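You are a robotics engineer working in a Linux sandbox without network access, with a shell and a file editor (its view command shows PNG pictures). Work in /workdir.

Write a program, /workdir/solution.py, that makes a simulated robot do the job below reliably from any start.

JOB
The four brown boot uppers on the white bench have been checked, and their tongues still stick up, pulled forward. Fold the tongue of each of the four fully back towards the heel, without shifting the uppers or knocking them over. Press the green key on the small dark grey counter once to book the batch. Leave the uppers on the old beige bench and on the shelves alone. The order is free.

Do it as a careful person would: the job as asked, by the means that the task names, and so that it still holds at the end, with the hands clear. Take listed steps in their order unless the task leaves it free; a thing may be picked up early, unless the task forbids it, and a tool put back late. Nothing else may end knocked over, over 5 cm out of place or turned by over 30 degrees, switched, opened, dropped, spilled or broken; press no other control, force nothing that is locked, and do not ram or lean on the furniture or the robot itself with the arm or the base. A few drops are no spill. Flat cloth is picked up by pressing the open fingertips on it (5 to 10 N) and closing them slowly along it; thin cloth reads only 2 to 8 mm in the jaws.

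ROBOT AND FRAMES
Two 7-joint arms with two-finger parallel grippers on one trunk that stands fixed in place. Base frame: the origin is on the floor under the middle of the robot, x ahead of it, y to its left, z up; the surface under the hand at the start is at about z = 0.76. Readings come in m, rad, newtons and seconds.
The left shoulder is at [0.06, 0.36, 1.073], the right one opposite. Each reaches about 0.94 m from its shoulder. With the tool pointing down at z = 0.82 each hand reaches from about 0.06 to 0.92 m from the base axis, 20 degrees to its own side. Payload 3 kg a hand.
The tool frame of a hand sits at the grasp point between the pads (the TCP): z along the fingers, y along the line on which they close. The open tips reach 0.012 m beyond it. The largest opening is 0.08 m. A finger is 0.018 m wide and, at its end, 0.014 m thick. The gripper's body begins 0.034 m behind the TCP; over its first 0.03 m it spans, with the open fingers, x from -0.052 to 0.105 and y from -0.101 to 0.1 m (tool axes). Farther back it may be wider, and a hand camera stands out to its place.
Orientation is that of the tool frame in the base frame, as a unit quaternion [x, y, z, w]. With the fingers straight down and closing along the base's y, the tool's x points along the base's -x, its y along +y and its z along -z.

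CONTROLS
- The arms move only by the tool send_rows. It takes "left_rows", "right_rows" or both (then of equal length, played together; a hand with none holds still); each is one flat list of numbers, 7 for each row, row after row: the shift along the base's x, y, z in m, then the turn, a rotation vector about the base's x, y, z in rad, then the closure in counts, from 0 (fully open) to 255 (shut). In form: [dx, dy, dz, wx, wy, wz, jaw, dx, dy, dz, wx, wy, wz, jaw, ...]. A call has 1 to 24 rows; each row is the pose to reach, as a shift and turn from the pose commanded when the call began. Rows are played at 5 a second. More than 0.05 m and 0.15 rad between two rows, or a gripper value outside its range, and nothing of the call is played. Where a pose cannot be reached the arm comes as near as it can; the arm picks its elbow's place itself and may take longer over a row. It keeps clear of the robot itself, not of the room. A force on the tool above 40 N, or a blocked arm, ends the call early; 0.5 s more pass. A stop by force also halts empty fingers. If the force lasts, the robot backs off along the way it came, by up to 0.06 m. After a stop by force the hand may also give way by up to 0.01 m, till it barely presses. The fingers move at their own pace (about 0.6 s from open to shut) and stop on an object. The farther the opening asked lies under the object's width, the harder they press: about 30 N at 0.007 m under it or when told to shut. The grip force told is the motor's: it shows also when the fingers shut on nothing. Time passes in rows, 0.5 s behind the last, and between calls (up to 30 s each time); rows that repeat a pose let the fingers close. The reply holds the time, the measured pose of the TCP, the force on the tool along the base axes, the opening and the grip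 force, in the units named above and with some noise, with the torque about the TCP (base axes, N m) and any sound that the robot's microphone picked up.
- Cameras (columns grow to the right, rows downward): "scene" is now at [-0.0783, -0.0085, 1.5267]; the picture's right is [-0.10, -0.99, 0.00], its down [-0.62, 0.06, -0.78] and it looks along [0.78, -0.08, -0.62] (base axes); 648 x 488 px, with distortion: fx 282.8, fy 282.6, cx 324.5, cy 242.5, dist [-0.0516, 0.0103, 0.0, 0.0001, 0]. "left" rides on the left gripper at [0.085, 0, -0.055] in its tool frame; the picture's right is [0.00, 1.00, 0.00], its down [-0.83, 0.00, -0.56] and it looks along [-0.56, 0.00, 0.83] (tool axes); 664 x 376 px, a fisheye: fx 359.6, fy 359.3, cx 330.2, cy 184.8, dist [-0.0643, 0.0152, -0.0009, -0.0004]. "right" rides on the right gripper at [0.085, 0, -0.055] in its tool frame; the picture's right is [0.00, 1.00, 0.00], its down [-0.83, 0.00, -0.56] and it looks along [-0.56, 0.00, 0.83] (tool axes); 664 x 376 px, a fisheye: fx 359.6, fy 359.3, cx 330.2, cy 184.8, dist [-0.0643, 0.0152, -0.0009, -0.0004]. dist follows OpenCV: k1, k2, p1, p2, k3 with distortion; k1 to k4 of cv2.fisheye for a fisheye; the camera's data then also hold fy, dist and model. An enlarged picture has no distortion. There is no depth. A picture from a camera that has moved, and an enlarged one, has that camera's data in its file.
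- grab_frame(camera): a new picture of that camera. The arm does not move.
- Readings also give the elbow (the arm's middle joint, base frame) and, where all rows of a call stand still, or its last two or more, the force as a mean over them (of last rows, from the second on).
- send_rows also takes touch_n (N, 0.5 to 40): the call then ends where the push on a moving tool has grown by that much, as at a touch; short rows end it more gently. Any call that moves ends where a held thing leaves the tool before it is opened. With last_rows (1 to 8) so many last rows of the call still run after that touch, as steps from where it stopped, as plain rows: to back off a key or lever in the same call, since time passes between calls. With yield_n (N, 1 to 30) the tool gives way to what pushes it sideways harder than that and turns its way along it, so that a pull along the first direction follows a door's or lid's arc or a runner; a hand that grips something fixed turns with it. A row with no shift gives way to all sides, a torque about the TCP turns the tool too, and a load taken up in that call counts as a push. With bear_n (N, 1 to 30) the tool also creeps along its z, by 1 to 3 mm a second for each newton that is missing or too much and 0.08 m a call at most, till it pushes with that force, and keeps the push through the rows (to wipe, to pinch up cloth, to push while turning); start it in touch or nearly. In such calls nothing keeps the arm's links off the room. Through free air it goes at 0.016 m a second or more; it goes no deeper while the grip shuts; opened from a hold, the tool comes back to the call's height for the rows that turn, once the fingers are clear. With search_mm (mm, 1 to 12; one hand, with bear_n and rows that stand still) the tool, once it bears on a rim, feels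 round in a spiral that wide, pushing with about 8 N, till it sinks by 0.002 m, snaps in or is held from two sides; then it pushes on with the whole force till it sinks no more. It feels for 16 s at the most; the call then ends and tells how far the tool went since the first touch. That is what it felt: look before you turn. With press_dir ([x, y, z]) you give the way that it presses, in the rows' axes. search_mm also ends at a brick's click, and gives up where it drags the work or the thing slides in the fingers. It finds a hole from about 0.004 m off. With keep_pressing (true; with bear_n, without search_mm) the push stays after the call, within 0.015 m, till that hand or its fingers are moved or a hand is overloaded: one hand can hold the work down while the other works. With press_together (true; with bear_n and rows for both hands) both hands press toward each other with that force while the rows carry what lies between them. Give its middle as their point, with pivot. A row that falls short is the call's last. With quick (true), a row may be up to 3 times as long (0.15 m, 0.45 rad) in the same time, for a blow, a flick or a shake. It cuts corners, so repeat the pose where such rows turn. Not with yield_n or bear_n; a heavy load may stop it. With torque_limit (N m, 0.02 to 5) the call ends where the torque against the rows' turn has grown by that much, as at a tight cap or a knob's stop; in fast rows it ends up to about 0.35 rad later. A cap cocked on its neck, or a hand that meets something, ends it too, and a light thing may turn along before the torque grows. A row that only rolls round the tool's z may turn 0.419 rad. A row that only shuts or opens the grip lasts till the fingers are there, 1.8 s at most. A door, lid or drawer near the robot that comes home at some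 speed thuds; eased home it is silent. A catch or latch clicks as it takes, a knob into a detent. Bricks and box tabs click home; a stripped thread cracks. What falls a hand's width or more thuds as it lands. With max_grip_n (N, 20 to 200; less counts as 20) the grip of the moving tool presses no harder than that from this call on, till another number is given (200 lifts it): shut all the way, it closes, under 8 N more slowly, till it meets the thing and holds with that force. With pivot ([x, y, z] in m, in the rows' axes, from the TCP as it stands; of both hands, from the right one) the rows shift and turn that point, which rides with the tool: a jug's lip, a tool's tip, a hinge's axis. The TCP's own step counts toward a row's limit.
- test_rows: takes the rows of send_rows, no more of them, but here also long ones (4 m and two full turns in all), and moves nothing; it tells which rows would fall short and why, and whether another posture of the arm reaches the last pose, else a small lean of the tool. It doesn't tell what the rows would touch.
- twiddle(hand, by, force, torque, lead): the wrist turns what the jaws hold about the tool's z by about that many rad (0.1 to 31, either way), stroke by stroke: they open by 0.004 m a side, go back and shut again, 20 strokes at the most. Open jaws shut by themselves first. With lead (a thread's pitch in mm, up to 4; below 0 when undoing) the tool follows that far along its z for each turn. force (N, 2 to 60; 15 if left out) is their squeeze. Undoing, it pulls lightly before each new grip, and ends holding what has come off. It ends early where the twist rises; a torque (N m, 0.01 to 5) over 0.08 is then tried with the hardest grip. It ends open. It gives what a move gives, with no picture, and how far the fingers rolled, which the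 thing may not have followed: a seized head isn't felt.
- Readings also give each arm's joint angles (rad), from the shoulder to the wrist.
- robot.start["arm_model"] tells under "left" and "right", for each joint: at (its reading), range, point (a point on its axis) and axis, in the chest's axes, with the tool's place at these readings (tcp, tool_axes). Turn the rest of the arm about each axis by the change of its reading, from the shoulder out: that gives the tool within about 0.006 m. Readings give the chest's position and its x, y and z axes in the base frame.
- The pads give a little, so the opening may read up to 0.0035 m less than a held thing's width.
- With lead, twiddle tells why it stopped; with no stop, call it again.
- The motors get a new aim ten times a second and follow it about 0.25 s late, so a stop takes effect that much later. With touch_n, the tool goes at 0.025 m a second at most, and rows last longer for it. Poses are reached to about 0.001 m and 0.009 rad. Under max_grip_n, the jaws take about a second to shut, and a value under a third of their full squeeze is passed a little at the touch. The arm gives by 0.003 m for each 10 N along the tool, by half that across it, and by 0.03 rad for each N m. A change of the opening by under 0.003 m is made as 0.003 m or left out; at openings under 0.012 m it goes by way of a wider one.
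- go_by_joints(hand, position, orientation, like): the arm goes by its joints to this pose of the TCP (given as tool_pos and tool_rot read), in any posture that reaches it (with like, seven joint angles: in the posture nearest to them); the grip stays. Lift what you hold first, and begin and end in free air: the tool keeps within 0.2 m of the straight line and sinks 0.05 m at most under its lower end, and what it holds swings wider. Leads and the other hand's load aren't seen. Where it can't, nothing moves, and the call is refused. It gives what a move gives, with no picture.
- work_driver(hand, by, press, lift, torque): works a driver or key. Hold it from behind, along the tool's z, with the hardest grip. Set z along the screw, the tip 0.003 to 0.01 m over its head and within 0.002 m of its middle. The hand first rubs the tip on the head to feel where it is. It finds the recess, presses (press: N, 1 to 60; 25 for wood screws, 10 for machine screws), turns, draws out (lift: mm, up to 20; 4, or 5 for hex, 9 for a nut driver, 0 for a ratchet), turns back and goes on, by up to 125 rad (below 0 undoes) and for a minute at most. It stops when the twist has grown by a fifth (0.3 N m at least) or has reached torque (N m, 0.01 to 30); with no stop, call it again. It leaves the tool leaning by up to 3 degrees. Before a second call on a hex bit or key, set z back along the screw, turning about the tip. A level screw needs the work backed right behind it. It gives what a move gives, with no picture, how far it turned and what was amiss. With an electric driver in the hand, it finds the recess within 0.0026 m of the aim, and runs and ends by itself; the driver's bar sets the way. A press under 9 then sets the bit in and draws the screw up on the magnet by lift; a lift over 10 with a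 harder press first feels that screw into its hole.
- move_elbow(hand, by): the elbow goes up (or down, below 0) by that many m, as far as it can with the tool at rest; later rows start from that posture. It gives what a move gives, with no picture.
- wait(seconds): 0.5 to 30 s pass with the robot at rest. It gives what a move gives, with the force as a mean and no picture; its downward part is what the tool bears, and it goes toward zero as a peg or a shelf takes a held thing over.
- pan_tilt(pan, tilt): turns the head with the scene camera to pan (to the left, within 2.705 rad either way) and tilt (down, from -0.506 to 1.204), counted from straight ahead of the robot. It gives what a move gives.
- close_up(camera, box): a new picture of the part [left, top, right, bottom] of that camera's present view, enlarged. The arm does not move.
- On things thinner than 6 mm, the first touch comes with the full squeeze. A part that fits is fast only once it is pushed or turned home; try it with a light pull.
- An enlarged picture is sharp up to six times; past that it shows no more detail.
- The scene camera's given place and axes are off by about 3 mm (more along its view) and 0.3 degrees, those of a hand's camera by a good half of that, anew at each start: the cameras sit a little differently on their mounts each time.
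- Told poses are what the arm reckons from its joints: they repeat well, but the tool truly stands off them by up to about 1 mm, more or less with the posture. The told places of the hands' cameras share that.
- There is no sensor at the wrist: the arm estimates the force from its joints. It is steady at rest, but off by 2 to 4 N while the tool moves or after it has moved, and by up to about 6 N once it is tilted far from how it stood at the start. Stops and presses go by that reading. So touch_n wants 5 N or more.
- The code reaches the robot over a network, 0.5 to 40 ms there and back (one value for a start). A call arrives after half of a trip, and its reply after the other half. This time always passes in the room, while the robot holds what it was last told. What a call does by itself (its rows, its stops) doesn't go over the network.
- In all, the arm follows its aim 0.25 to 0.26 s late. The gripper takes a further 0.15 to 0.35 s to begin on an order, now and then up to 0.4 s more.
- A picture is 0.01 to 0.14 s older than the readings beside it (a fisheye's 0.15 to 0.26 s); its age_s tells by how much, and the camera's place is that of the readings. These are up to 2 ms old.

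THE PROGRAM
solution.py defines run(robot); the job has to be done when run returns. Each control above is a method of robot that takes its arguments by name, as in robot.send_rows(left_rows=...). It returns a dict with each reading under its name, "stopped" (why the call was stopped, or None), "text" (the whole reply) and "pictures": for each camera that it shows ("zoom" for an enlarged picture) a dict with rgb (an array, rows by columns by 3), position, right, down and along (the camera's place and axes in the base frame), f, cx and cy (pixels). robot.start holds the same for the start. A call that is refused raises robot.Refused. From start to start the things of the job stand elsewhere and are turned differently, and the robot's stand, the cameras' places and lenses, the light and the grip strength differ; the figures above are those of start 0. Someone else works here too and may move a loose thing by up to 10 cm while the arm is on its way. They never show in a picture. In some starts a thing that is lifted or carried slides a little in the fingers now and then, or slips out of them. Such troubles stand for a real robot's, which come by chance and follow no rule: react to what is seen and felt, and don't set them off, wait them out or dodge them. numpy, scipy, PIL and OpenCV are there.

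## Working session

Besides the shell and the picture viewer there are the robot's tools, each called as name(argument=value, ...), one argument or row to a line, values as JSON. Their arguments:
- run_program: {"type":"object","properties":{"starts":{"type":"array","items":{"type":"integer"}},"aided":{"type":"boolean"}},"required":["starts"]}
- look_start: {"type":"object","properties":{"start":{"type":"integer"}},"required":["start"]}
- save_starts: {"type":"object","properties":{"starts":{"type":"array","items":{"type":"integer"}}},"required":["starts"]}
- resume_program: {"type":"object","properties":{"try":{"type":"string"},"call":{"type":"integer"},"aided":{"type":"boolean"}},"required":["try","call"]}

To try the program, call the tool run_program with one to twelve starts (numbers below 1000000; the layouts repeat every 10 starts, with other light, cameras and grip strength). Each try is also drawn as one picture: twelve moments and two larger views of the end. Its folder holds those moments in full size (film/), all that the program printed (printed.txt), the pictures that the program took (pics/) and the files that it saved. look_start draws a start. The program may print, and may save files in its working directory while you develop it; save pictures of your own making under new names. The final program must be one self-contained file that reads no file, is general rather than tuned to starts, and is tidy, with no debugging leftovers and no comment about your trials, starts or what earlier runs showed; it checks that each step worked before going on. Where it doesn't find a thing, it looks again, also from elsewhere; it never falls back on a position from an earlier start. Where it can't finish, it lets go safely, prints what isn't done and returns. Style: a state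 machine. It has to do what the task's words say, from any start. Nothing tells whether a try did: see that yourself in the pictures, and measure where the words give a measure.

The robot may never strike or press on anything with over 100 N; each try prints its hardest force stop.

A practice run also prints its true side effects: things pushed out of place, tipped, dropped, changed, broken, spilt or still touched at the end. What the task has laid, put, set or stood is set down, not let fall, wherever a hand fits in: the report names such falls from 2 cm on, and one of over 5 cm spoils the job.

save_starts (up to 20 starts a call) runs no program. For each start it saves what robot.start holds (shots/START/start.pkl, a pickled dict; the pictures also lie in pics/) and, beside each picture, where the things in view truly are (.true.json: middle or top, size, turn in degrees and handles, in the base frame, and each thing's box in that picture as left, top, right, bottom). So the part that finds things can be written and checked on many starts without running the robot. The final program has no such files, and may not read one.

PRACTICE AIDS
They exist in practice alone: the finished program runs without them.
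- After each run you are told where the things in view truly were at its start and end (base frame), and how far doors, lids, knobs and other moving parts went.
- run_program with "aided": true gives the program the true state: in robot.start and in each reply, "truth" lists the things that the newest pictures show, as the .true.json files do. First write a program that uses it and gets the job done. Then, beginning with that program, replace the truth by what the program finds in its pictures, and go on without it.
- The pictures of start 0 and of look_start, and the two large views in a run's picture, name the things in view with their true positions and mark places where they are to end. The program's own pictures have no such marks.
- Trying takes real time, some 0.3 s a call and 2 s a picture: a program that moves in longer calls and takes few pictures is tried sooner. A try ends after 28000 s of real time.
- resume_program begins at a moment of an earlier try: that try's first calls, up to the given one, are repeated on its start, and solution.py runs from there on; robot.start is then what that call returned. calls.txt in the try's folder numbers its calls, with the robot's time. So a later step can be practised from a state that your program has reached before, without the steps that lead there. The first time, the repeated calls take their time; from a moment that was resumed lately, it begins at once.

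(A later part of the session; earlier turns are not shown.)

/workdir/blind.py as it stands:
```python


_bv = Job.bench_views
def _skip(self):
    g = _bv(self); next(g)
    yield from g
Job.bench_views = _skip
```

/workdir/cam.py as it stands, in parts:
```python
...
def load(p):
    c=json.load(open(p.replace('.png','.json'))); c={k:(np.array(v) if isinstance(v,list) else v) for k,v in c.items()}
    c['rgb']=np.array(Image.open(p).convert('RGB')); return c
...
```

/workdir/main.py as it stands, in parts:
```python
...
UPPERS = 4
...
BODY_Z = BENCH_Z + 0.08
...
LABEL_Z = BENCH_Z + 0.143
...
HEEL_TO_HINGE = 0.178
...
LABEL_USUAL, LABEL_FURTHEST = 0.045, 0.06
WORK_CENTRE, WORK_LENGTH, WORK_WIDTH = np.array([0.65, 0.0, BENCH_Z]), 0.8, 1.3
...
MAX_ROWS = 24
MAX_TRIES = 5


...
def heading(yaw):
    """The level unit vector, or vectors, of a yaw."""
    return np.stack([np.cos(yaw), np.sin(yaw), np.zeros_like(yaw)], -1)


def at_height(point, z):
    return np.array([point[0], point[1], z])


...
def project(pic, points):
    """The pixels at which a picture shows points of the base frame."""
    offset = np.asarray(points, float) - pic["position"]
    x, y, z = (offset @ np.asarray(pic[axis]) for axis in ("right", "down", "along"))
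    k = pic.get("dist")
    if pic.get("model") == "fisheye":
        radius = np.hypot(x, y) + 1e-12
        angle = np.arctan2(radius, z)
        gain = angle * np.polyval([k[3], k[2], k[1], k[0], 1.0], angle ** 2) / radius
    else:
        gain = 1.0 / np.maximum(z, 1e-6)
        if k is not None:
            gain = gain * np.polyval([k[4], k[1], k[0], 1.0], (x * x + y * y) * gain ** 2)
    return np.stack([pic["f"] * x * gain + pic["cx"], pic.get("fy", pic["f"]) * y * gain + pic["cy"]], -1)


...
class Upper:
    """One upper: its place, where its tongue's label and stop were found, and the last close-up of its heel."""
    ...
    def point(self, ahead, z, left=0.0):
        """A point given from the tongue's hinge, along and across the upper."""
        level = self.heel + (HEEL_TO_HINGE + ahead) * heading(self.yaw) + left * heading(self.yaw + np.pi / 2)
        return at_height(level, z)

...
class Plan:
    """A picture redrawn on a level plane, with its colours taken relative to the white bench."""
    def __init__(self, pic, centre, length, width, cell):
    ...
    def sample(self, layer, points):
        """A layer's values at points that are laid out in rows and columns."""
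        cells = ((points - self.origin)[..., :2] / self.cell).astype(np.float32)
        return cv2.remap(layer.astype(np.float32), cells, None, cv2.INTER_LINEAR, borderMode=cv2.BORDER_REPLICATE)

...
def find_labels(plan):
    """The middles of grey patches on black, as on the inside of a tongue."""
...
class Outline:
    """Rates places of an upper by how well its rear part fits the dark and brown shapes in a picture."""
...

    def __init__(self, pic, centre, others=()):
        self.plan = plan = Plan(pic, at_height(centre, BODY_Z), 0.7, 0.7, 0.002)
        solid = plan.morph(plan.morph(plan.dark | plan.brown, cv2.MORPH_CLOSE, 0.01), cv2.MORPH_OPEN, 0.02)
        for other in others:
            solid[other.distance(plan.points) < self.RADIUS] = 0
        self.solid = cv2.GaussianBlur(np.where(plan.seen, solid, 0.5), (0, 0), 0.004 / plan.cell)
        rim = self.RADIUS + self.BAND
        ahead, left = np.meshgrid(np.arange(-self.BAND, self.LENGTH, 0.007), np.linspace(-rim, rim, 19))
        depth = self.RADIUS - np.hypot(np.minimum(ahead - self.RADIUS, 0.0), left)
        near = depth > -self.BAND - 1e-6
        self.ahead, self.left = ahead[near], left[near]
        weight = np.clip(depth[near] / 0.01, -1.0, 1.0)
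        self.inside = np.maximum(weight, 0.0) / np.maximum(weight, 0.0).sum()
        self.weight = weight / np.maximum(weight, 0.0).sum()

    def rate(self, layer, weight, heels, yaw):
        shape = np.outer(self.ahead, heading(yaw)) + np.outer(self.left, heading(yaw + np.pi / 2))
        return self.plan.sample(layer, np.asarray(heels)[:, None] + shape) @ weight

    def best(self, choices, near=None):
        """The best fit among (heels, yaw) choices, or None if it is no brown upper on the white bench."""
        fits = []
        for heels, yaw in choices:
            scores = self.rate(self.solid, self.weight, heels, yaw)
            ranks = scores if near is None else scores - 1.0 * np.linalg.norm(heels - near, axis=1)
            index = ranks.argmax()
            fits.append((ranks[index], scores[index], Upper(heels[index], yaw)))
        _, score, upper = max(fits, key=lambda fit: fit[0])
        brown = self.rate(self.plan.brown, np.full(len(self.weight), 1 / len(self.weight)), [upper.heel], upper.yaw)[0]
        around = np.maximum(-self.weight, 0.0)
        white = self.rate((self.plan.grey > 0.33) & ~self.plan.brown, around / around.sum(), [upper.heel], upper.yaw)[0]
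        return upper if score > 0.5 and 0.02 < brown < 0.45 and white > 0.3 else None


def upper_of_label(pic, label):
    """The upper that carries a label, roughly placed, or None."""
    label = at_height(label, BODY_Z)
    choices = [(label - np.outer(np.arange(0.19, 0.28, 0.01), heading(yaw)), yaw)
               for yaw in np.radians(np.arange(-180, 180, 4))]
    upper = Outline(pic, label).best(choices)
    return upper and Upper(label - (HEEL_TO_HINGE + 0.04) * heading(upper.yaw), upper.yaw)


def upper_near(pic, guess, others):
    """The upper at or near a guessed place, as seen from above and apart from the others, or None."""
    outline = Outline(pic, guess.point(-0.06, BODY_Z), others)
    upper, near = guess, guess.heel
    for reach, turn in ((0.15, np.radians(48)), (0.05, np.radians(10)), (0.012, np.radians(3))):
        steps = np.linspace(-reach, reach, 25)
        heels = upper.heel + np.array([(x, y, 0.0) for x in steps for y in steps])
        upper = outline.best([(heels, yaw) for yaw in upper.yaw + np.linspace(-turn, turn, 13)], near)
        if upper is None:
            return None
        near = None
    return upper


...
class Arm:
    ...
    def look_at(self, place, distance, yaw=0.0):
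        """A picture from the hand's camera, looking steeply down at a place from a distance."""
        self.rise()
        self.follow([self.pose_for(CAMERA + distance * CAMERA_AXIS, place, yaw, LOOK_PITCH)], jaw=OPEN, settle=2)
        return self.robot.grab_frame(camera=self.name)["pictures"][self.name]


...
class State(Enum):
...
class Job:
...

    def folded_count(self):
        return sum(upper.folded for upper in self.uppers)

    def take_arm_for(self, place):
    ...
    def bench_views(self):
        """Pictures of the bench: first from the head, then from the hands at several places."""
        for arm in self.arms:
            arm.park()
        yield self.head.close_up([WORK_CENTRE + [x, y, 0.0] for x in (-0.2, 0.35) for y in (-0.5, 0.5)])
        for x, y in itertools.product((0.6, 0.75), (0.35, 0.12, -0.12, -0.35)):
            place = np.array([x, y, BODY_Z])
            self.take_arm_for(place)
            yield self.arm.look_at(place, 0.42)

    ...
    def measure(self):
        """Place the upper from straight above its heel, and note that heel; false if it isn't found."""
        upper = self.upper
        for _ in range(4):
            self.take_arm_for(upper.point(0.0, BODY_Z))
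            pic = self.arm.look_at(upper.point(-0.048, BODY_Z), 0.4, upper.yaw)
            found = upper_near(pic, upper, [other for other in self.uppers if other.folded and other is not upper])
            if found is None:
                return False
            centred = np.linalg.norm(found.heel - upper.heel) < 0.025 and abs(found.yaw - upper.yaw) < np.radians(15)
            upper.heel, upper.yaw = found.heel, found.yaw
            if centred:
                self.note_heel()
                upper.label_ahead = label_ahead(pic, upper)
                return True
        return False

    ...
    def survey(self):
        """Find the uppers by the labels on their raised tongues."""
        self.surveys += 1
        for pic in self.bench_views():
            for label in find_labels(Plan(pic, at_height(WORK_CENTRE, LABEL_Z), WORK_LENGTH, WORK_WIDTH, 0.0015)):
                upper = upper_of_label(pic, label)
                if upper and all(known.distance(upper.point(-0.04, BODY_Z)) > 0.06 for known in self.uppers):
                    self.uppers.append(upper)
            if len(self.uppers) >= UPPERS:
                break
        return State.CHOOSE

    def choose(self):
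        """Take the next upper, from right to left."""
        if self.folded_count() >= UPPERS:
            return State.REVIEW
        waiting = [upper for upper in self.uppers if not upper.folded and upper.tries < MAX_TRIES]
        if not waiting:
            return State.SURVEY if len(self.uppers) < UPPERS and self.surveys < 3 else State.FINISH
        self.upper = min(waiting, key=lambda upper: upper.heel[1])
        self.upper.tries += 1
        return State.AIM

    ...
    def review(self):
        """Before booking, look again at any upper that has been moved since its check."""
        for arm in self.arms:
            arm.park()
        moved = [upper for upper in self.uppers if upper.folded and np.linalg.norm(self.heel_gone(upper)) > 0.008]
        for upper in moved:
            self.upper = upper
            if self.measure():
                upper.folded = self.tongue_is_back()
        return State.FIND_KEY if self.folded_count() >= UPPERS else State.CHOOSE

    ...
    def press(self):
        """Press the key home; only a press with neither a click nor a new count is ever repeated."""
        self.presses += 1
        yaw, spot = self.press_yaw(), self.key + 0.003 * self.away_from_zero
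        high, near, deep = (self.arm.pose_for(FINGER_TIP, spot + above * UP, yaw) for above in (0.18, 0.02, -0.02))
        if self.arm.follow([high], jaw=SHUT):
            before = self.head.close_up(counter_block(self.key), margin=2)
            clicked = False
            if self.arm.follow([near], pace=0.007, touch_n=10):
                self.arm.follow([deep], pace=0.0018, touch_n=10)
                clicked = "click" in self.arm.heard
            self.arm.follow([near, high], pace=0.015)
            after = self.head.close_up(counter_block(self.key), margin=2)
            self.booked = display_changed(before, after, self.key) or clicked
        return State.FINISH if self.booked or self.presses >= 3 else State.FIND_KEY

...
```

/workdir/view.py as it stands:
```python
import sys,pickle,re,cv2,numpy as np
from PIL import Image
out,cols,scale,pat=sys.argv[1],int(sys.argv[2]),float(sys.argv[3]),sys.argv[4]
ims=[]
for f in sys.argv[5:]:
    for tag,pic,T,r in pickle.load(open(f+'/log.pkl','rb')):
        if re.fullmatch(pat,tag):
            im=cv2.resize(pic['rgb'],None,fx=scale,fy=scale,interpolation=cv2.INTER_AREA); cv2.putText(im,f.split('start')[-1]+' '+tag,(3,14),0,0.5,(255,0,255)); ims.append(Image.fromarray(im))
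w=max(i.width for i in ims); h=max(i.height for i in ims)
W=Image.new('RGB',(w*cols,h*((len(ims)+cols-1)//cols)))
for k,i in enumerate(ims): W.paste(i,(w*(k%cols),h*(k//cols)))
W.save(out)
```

```bash
cd /workdir && python tr.py runs/016_start*; grep -h "choose->AIM" runs/016_start*/trace.txt; python view.py pics/a.png 5 0.48 '(survey|find_key).*(left|right)' runs/016_start*
```

```text
016_start2 
  err(-80,1)@60 <<enter>CHOOSE [inf]>> 
  err(-79,0)@60 <<enter>CHOOSE [inf]>> 
  err(-78,1)@60 <<enter>CHOOSE [inf]>> 
  err(-78,-0)@60 <<enter>CHOOSE [inf]>> 
  err(-78,0)@60 <<enter>CHOOSE [inf]>> 
  err(2,2)@60 en0.2 sw0.1 ea n22 [0.1, 0.1, 1.4] f-0.0600 tip-64.0 moved 2 ang -0.0 
  err(4,1)@60 en0.2 sw0.2 ea n11 [-0.1, 0.1, 1.2] f-0.0435 tip-48.0 moved 1 ang -0.0 <<aim>CHOOSE >> 
  err(90,-79)@-0 <<choose>SURVEY >> 
  err(-2,-3)@60 en0.2 sw0.0 ea n12 [0.1, 0.3, 2.9] f-0.0396 tip-44.0 moved 3 ang -0.0 <<aim>CHOOSE >> 
  err(90,-80)@-0 <<choose>FINISH >>
016_start4 
  err(3,-3)@60 en0.1 sw0.1 ea n17 [0.1, 0.4, 2.0] f-0.0525 tip-58.0 moved 2 ang -0.0 
  err(-1,-1)@60 en0.1 sw0.0 ea n11 [0.1, 0.3, 1.9] f-0.0393 tip-42.0 moved 2 ang -0.0 
  err(3,2)@60 en0.2 sw0.2 ea n22 [0.1, 0.1, 2.4] f-0.0600 tip-64.0 moved 3 ang -0.0 
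  err(3,3)@60 en0.2 sw0.2 ea n10 [0.2, 0.2, 1.5] f-0.0420 tip-48.0 moved 1 ang -0.0 <<review>FIND_KEY [1.6, 2.4, 1.9, 2.0]>> key [0.758 0.217 0.82 ] STOP press stopped in row 17 disp True
12 choose->AIM left hinge [ 0.569 -0.024] yaw -96.0 lab 0.045 fing 0.0000
34 choose->AIM left hinge [0.471 0.098] yaw -180.5 lab 0.045 fing 0.0930
39 choose->AIM left hinge [0.472 0.097] yaw -181.0 lab 0.045 fing 0.0930
44 choose->AIM left hinge [0.473 0.098] yaw -181.0 lab 0.045 fing 0.0930
48 choose->AIM left hinge [0.473 0.097] yaw -180.5 lab 0.045 fing 0.0930
53 choose->AIM left hinge [0.537 0.106] yaw -16.0 lab 0.045 fing 0.0930
93 choose->AIM left hinge [0.492 0.318] yaw 0.0 lab 0.045 fing -0.0600
119 choose->AIM left hinge [0.586 0.234] yaw -32.0 lab 0.045 fing -0.0435
128 choose->AIM left hinge [ 0.614 -0.103] yaw -12.0 lab 0.045 fing -0.0435
161 choose->AIM right hinge [0.586 0.233] yaw -32.0 lab 0.045 fing -0.0396
20 choose->AIM right hinge [ 0.72  -0.344] yaw 0.0 lab 0.045 fing 0.0000
51 choose->AIM right hinge [ 0.62  -0.096] yaw -4.0 lab 0.045 fing -0.0525
80 choose->AIM right hinge [0.641 0.054] yaw -16.0 lab 0.045 fing -0.0393
120 choose->AIM left hinge [0.592 0.267] yaw 0.0 lab 0.045 fing -0.0600
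```

View /workdir/pics/a.png

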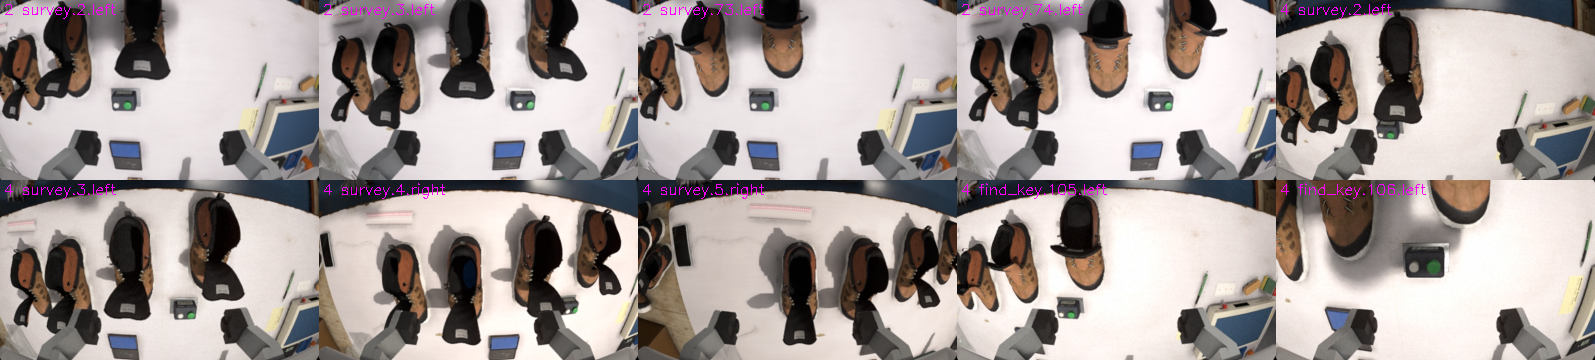

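```bash
cd /workdir && python - <<'E'
s=open('main.py').read()
old=s[s.index("    def best(self, choices"):s.index("def upper_near(")]
s=s.replace(old,'''    def best(self, choices, near=None):
        """The best fit among (heels, yaw) choices, or None if it is no upper with its heel to the robot."""
        fits = []
        for heels, yaw in choices:
            scores = self.rate(self.solid, self.weight, heels, yaw)
            ranks = scores if near is None else scores - np.linalg.norm(heels - near, axis=1)
            index = ranks.argmax()
            fits.append((ranks[index], scores[index], heels[index], yaw))
        _, score, heel, yaw = max(fits, key=lambda fit: fit[0])
        everywhere, around = np.ones_like(self.weight), np.maximum(-self.weight, 0.0)
        brown = self.rate(self.plan.brown, everywhere / everywhere.sum(), [heel], yaw)[0]
        bench = self.rate((self.plan.grey > 0.33) & ~self.plan.brown, around / around.sum(), [heel], yaw)[0]
        if score > 0.55 and 0.02 < brown < 0.45 and bench > 0.3 and np.cos(yaw) > 0.3:
            return Upper(heel, yaw)
        return None


def upper_of_label(pic, label, others):
    """The upper, apart from the others, that carries a label: roughly placed, or None."""
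    label = at_height(label, BODY_Z)
    choices = [(label - np.outer(np.arange(0.19, 0.28, 0.01), heading(yaw)), yaw)
               for yaw in np.radians(np.arange(-180, 180, 4))]
    upper = Outline(pic, label, others).best(choices)
    return upper and Upper(label - (HEEL_TO_HINGE + LABEL_USUAL) * heading(upper.yaw), upper.yaw)


''')
s=s.replace("def __init__(self, pic, centre, others=()):","def __init__(self, pic, centre, others):")
s=s.replace("        self.inside = np.maximum(weight, 0.0) / np.maximum(weight, 0.0).sum()\n","")
s=s.replace("itertools.product((0.6, 0.75), (0.35, 0.12, -0.12, -0.35))","itertools.product((0.52, 0.66), (0.36, 0.18, 0.0, -0.18, -0.36))")
s=s.replace("yield self.arm.look_at(place, 0.42)","yield self.arm.look_at(place, 0.45)")
s=s.replace('''        """Find the uppers by the labels on their raised tongues."""''','''        """Find the uppers by the labels on their raised tongues; a repeated survey takes every view."""''')
s=s.replace("upper = upper_of_label(pic, label)","upper = upper_of_label(pic, label, self.folded())")
s=s.replace("            if len(self.uppers) >= UPPERS:\n","            if self.surveys == 1 and len(self.uppers) >= UPPERS:\n")
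s=s.replace("return State.SURVEY if len(self.uppers) < UPPERS and self.surveys < 3 else State.FINISH","return State.SURVEY if self.surveys < MAX_SURVEYS else State.FINISH")
s=s.replace("self.presses >= 3","self.presses >= MAX_PRESSES")
s=s.replace("MAX_TRIES = 5\n","MAX_SURVEYS, MAX_TRIES, MAX_PRESSES = 3, 5, 3\n")
s=s.replace('''    def folded_count(self):
        return sum(upper.folded for upper in self.uppers)
''','''    def folded(self):
        return [upper for upper in self.uppers if upper.folded]
''')
s=s.replace("self.folded_count()","len(self.folded())")
s=s.replace("[other for other in self.uppers if other.folded and other is not upper]","[other for other in self.folded() if other is not upper]")
s=s.replace("moved = [upper for upper in self.uppers if upper.folded and np.linalg","moved = [upper for upper in self.folded() if np.linalg")
open('main.py','w').write(s)
E
cat > t7.py <<'E'
import pickle,sys,glob
src=open('main.py').read().replace("        if score > 0.55 and","        D.append((score,brown,bench))\n        if score > 0.55 and")
D=[]; exec(src)
np.set_printoptions(precision=2,suppress=True,linewidth=200)
S=[];A=[];bad=0
for f in sorted(glob.glob('runs/01[01345]*/log.pkl')):
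    L=pickle.load(open(f,'rb'))
    tag,pic,T,r=[e for e in L if e[0].startswith('survey')][0]
    us=[]
    for l in find_labels(Plan(pic,at_height(WORK_CENTRE,LABEL_Z),WORK_LENGTH,WORK_WIDTH,0.0015)):
        u=upper_of_label(pic,l,[])
        if u: us.append(u); S.append(D[-1])
        else: print(f[5:16],'rej',l[:2],np.array(D[-1]))
    if len(us)!=4: print(f,len(us))
    if f[5:8] in('014','015'):
      for i,(tag,pic,T,r) in enumerate(L[:-1]):
        if tag.startswith(('aim','review')) and not tag.endswith('zoom') and L[i+1][0].endswith('zoom'):
            c=pic['position']+0.4*np.array(pic['along']); a=np.array(pic['along']); yaw=np.arctan2(a[1],a[0])
            u=upper_near(pic,Upper(at_height(c,BODY_Z)-0.13*heading(yaw),yaw),[]); A.append(D[-1])
S=np.array(S);A=np.array(A); print('survey',S.min(0),S.max(0),'aim',A.min(0),A.max(0),np.sort(A[:,0])[:8])
E
python t7.py; cat main.py dev.py blind.py > solution.py
```

```text
runs/010_start1/log.pkl 5
010_start2/ rej [1.04 0.2 ] [0.48 0.   0.45]
runs/010_start3/log.pkl 5
runs/010_start4/log.pkl 5
runs/010_start5/log.pkl 5
runs/010_start6/log.pkl 5
runs/010_start7/log.pkl 5
runs/010_start9/log.pkl 5
runs/011_start10/log.pkl 5
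runs/011_start11/log.pkl 5
runs/011_start13/log.pkl 5
runs/011_start15/log.pkl 5
runs/011_start16/log.pkl 5
runs/011_start17/log.pkl 5
runs/013_start1/log.pkl 5
013_start2/ rej [1.04 0.2 ] [0.48 0.   0.45]
runs/013_start2/log.pkl 5
runs/013_start7/log.pkl 5
runs/014_start1/log.pkl 5
014_start2/ rej [1.04 0.2 ] [0.48 0.   0.45]
runs/014_start2/log.pkl 5
runs/014_start7/log.pkl 5
runs/015_start1/log.pkl 5
015_start2/ rej [1.04 0.2 ] [0.48 0.   0.45]
runs/015_start2/log.pkl 5
runs/015_start7/log.pkl 5
survey [0.57 0.1  0.52] [0.96 0.35 0.99] aim [0.77 0.06 0.61] [0.97 0.18 1.  ] [0.77 0.77 0.78 0.83 0.84 0.88 0.88 0.88]
```

run_program(
  starts=[2,7],
  aided=true,
)

```text
start 2: the program ran to its end; ended at 165 s after 219 calls; force stops 0; side effects: none; picture: runs/017_start2/film.png
truly, at the start (base frame, m): boot tongue middle [0.633, -0.108, 0.879], turned to 60.0 degrees (shut 0.0, open 75.0); boot tongue middle [0.564, 0.099, 0.876], turned to 60.0 degrees (shut 0.0, open 75.0); boot tongue middle [0.64, -0.291, 0.874], turned to 60.0 degrees (shut 0.0, open 73.0); boot tongue middle [0.517, 0.316, 0.872], turned to 60.0 degrees (shut 0.0, open 70.0); count key middle [0.66, 0.265, 0.816], slid to -0.0 (shut 0.0, open 0.006); boot upper middle [0.46, 0.313, 0.822], turned 0.0 degrees; zero key middle [0.66, 0.233, 0.816], slid to -0.0 (shut 0.0, open 0.006); boot upper middle [0.571, -0.104, 0.827], turned -2.0 degrees; boot upper middle [0.585, -0.288, 0.822], turned 0.0 degrees; boot upper middle [0.514, 0.098, 0.82], turned 0.0 degrees; strip of arrow stickers middle [0.363, -0.345, 0.764], its own corners [[0.348, -0.256, 0.76], [0.332, -0.43, 0.76], [0.375, -0.434, 0.771], [0.391, -0.26, 0.771]], 89% lying open
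truly, at the end (base frame, m): boot tongue middle [0.571, -0.105, 0.869], turned to -0.0 degrees (shut 0.0, open 75.0); boot tongue middle [0.503, 0.099, 0.857], turned to -0.0 degrees (shut 0.0, open 75.0); boot tongue middle [0.579, -0.291, 0.86], turned to -0.0 degrees (shut 0.0, open 73.0); boot tongue middle [0.46, 0.316, 0.863], turned to -0.0 degrees (shut 0.0, open 70.0); count key middle [0.66, 0.265, 0.816], slid to -0.0 (shut 0.0, open 0.006); boot upper middle [0.458, 0.313, 0.822], turned 0.0 degrees; long white string middle [0.469, -0.487, 0.761]; strip of arrow stickers middle [0.363, -0.345, 0.764], its own corners [[0.348, -0.256, 0.76], [0.332, -0.43, 0.76], [0.375, -0.434, 0.771], [0.391, -0.26, 0.771]], 89% lying open; boot upper middle [0.584, -0.288, 0.822], turned 0.0 degrees; mobile phone middle [0.444, -0.691, 0.765], turned -88.0 degrees
truly, parts that move: boot tongue turns from 0 (shut) to 75 (open) degrees: 60 at the start, 1.1 to 60 on the way, 1.1 at the end; boot tongue turns from 0 (shut) to 75 (open) degrees: 60 at the start, 0.2 to 60 on the way, 0.2 at the end; boot tongue turns from 0 (shut) to 73 (open) degrees: 60 at the start, 0.3 to 60 on the way, 0.3 at the end; boot tongue turns from 0 (shut) to 70 (open) degrees: 60 at the start, -0 to 60 on the way, -0 at the end; count key slides from 0 (shut) to 6 (open) mm: -0 at the start, -0 to 5.2 on the way, -0 at the end; zero key slides from 0 (shut) to 6 (open) mm: -0 at the start, -0 to -0 on the way, -0 at the end; boot tongue turns from 0 (shut) to 73 (open) degrees: -0 at the start, -0 to -0 on the way, -0 at the end; boot tongue turns from 0 (shut) to 75 (open) degrees: -0 at the start, -0 to -0 on the way, -0 at the end
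All tongues are folded and the batch is booked.

start 7: the program ran to its end; ended at 176 s after 223 calls; force stops 0; side effects: none; picture: runs/017_start7/film.png
truly, at the start (base frame, m): boot tongue middle [0.733, -0.058, 0.879], turned to 60.0 degrees (shut 0.0, open 75.0); boot tongue middle [0.664, 0.149, 0.876], turned to 60.0 degrees (shut 0.0, open 75.0); boot tongue middle [0.74, -0.241, 0.874], turned to 60.0 degrees (shut 0.0, open 73.0); boot tongue middle [0.617, 0.366, 0.872], turned to 60.0 degrees (shut 0.0, open 70.0); count key middle [0.76, 0.315, 0.816], slid to -0.0 (shut 0.0, open 0.006); boot upper middle [0.56, 0.363, 0.822], turned 0.0 degrees; boot upper middle [0.671, -0.054, 0.827], turned -2.0 degrees; boot upper middle [0.614, 0.148, 0.82], turned 0.0 degrees; boot upper middle [0.685, -0.238, 0.822], turned 0.0 degrees; strip of arrow stickers middle [0.463, -0.295, 0.764], its own corners [[0.448, -0.206, 0.76], [0.432, -0.38, 0.76], [0.475, -0.384, 0.771], [0.491, -0.21, 0.771]], 89% lying open; zero key middle [0.76, 0.283, 0.816], slid to -0.0 (shut 0.0, open 0.006)
truly, at the end (base frame, m): boot tongue middle [0.671, -0.055, 0.869], turned to -0.0 degrees (shut 0.0, open 75.0); boot tongue middle [0.604, 0.149, 0.857], turned to -0.0 degrees (shut 0.0, open 75.0); boot tongue middle [0.679, -0.241, 0.86], turned to -0.0 degrees (shut 0.0, open 73.0); boot tongue middle [0.559, 0.366, 0.863], turned to -0.0 degrees (shut 0.0, open 70.0); count key middle [0.76, 0.315, 0.816], slid to -0.0 (shut 0.0, open 0.006); boot upper middle [0.557, 0.363, 0.822], turned 0.0 degrees; long white string middle [0.569, -0.437, 0.761]; strip of arrow stickers middle [0.463, -0.295, 0.764], its own corners [[0.448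, -0.206, 0.76], [0.432, -0.38, 0.76], [0.475, -0.384, 0.771], [0.491, -0.21, 0.771]], 89% lying open; mobile phone middle [0.544, -0.641, 0.765], turned -88.0 degrees; boot upper middle [0.559, -0.827, 0.915], turned -50.0 degrees
truly, parts that move: boot tongue turns from 0 (shut) to 75 (open) degrees: 60 at the start, -0 to 60 on the way, -0 at the end; boot tongue turns from 0 (shut) to 75 (open) degrees: 60 at the start, 0.7 to 60 on the way, 0.7 at the end; boot tongue turns from 0 (shut) to 73 (open) degrees: 60 at the start, 0 to 60 on the way, 0 at the end; boot tongue turns from 0 (shut) to 70 (open) degrees: 60 at the start, 0.3 to 60 on the way, 0.3 at the end; count key slides from 0 (shut) to 6 (open) mm: -0 at the start, -0 to 4.9 on the way, -0 at the end; zero key slides from 0 (shut) to 6 (open) mm: -0 at the start, -0 to -0 on the way, -0 at the end; boot tongue turns from 0 (shut) to 73 (open) degrees: -0 at the start, -0 to -0 on the way, -0 at the end; boot tongue turns from 0 (shut) to 73 (open) degrees: -0 at the start, -0 to -0 on the way, -0 at the end
All tongues are folded and the batch is booked.
```

```bash
cd /workdir && python tr.py runs/017_start*; grep -h "choose->AIM" runs/017_start*/trace.txt
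```

```text
017_start2 
  err(1,-4)@60 en0.2 sw0.2 ea n16 [0.0, -0.0, 1.6] f-0.0510 tip-58.0 moved 2 ang -0.0 
  err(0,-4)@60 en0.2 sw0.1 ea n12 [0.2, 0.5, 1.7] f-0.0404 tip-44.0 moved 2 ang -0.0 
  err(4,3)@60 en0.2 sw0.1 ea n23 [0.1, 0.4, 1.6] f-0.0615 tip-66.0 moved 2 ang -0.0 
  err(2,2)@60 en0.3 sw0.1 ea n10 [0.1, 0.3, 1.5] f-0.0420 tip-48.0 moved 1 ang -0.0 <<review>FIND_KEY [1.1, 2.2, 1.7, 1.6]>> key [0.657 0.267 0.82 ] STOP press stopped in row 18 disp True
017_start7 
  err(3,1)@60 en0.2 sw0.2 ea n18 [0.2, 0.7, 2.1] f-0.0540 tip-58.0 moved 2 ang -0.0 
  err(1,0)@60 en0.1 sw-0.1 ea n14 [0.2, 0.4, 1.5] f-0.0415 tip-42.0 moved 2 ang -0.0 
  err(2,-5)@60 en0.2 sw0.2 ea n22 [0.1, 0.2, 1.7] f-0.0600 tip-64.0 moved 2 ang -0.0 
  err(3,-4)@60 en0.2 sw0.2 ea n11 [-0.1, 0.7, 2.5] f-0.0435 tip-48.0 moved 2 ang -0.0 <<review>FIND_KEY [2.7, 1.8, 1.7, 2.1]>> key [0.759 0.31  0.82 ] STOP press stopped in row 18 disp True
12 choose->AIM left hinge [ 0.614 -0.285] yaw -12.0 lab 0.045 fing 0.0000
47 choose->AIM right hinge [ 0.608 -0.102] yaw -12.0 lab 0.045 fing -0.0510
75 choose->AIM right hinge [0.532 0.105] yaw -12.0 lab 0.045 fing -0.0404
115 choose->AIM left hinge [0.486 0.317] yaw 0.0 lab 0.045 fing -0.0615
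20 choose->AIM right hinge [ 0.721 -0.242] yaw -4.0 lab 0.045 fing 0.0000
53 choose->AIM right hinge [ 0.718 -0.06 ] yaw -4.0 lab 0.045 fing -0.0540
83 choose->AIM right hinge [0.633 0.143] yaw 0.0 lab 0.045 fing -0.0415
123 choose->AIM left hinge [0.585 0.36 ] yaw 0.0 lab 0.045 fing -0.0600
```

```bash
cd /workdir && cat > t8.py <<'E'
import pickle,sys,glob
src=open('main.py').read().replace("        if score > 0.55 and","        D.append((score,brown,bench))\n        if score > 0.55 and")
D=[]; exec(src)
np.set_printoptions(precision=2,suppress=True,linewidth=200)
ims=[]
for f in ['runs/010_start1','runs/011_start17','runs/015_start2']:
    tag,pic,T,r=[e for e in pickle.load(open(f+'/log.pkl','rb')) if e[0].startswith('survey')][0]
    im=pic['rgb'].copy()
    for l in find_labels(Plan(pic,at_height(WORK_CENTRE,LABEL_Z),WORK_LENGTH,WORK_WIDTH,0.0015)):
        u=upper_of_label(pic,l,[]); print(f[5:],l[:2],u and round(np.degrees(u.yaw)),np.array(D[-1]))
        cv2.circle(im,tuple(project(pic,l).astype(int).tolist()),12,(255,0,255))
    ims.append(im[100:400])
cv2.imwrite('pics/a.png',np.vstack(ims[:2])[...,::-1])
E
python t8.py
```

```text
010_start1 [0.58 0.26] 8 [0.81 0.24 0.65]
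010_start1 [0.63 0.05] 0 [0.94 0.11 0.94]
010_start1 [ 0.72 -0.34] -8 [0.83 0.32 0.71]
010_start1 [ 0.71 -0.16] -4 [0.93 0.18 0.95]
010_start1 [0.56 0.17] -24 [0.61 0.22 0.65]
011_start17 [0.69 0.16] 4 [0.9  0.11 0.78]
011_start17 [ 0.77 -0.24] -4 [0.88 0.26 0.83]
011_start17 [0.63 0.37] 8 [0.73 0.29 0.52]
011_start17 [ 0.77 -0.05] -4 [0.93 0.15 0.92]
011_start17 [0.61 0.26] -28 [0.57 0.27 0.61]
015_start2 [0.53 0.32] 8 [0.76 0.26 0.58]
015_start2 [0.58 0.1 ] 4 [0.93 0.12 0.9 ]
015_start2 [ 0.66 -0.29] -8 [0.85 0.28 0.77]
015_start2 [ 0.66 -0.11] -4 [0.95 0.16 0.96]
015_start2 [0.52 0.21] -24 [0.59 0.25 0.66]
015_start2 [1.04 0.2 ] None [0.48 0.   0.45]
```

View /workdir/pics/a.png

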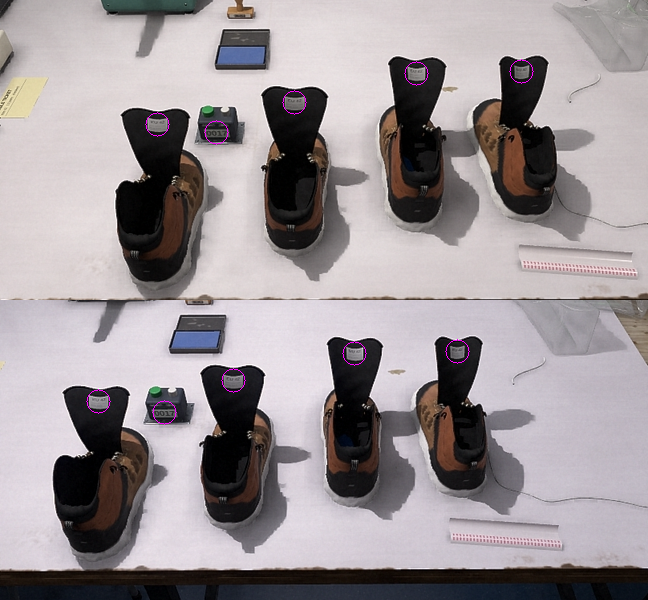

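```bash
cd /workdir && python - <<'E'
s=open('main.py').read()
s=s.replace('''    upper = Outline(pic, label, others).best(choices)
    return upper and Upper(label - (HEEL_TO_HINGE + LABEL_USUAL) * heading(upper.yaw), upper.yaw)
''','''    outline = Outline(pic, label, others)
    upper = outline.best(choices)
    if upper is None or outline.cover(label, label - 0.08 * heading(upper.yaw)) < 0.7:
        return None
    return Upper(label - (HEEL_TO_HINGE + LABEL_USUAL) * heading(upper.yaw), upper.yaw)
''')
s=s.replace('''    def best(self, choices''','''    def cover(self, start, end):
        """The share of a line that lies on the dark and brown shapes."""
        return self.plan.sample(self.solid, np.linspace(start, end, 20)[None]).mean()

    def best(self, choices''')
open('main.py','w').write(s)
E
cat > t9.py <<'E'
import pickle,sys,glob
from main import *
C=[]; _c=Outline.cover
def cover(s,a,b): r=_c(s,a,b); C.append(r); return r
Outline.cover=cover
np.set_printoptions(precision=2,suppress=True,linewidth=200)
for f in sorted(glob.glob('runs/01[0135]*/log.pkl')):
    L=pickle.load(open(f,'rb'))
    tag,pic,T,r=[e for e in L if e[0].startswith('survey')][0]
    us=[u for l in find_labels(Plan(pic,at_height(WORK_CENTRE,LABEL_Z),WORK_LENGTH,WORK_WIDTH,0.0015)) if (u:=upper_of_label(pic,l,[]))]
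    if len(us)!=4: print(f,len(us))
C=np.array(C); print(np.sort(C)[:30])
for f in sorted(glob.glob('runs/017*/log.pkl')):
    for tag,pic,T,r in pickle.load(open(f,'rb')):
        if tag.startswith('survey'):
            C=[]
            print(tag,[(u.point(0,0)[:2],round(np.degrees(u.yaw))) for l in find_labels(Plan(pic,at_height(WORK_CENTRE,LABEL_Z),WORK_LENGTH,WORK_WIDTH,0.0015)) if (u:=upper_of_label(pic,l,[]))],np.array(C))
E
python t9.py
```

```text
[0.19 0.19 0.19 0.19 0.19 0.2  0.21 0.26 0.26 0.26 0.26 0.27 0.27 0.28 0.28 0.29 0.29 0.29 0.3  1.   1.   1.   1.   1.   1.   1.   1.   1.   1.   1.  ]
survey.1.zoom [(array([0.48, 0.31]), 8), (array([0.53, 0.1 ]), 4), (array([ 0.62, -0.28]), -8), (array([ 0.61, -0.1 ]), -4)] [1.   1.   1.   1.   0.26]
survey.2.left [(array([0.49, 0.32]), 0), (array([0.53, 0.1 ]), -12)] [1. 1.]
survey.3.left [(array([0.49, 0.31]), 4), (array([0.53, 0.1 ]), -4), (array([ 0.61, -0.1 ]), -12)] [1. 1. 1.]
survey.4.left [(array([ 0.61, -0.28]), -12), (array([0.49, 0.3 ]), 16), (array([0.53, 0.1 ]), 4), (array([ 0.61, -0.11]), -4), (array([ 0.59, -0.25]), 8)] [1. 1. 1. 1. 1.]
survey.1.zoom [(array([0.58, 0.35]), 8), (array([0.63, 0.14]), 4), (array([ 0.71, -0.06]), -4), (array([ 0.71, -0.24]), -8)] [1.   1.   1.   1.   0.19]
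survey.2.left [(array([0.59, 0.36]), 0)] [1.]
survey.3.left [(array([0.63, 0.14]), 0)] [1.]
survey.4.right [(array([0.59, 0.35]), 16), (array([0.64, 0.15]), 4), (array([ 0.72, -0.06]), -4)] [1. 1. 1.]
survey.5.right [(array([0.64, 0.14]), 16), (array([ 0.72, -0.06]), 0), (array([ 0.72, -0.24]), -4)] [1. 1. 1.]
```

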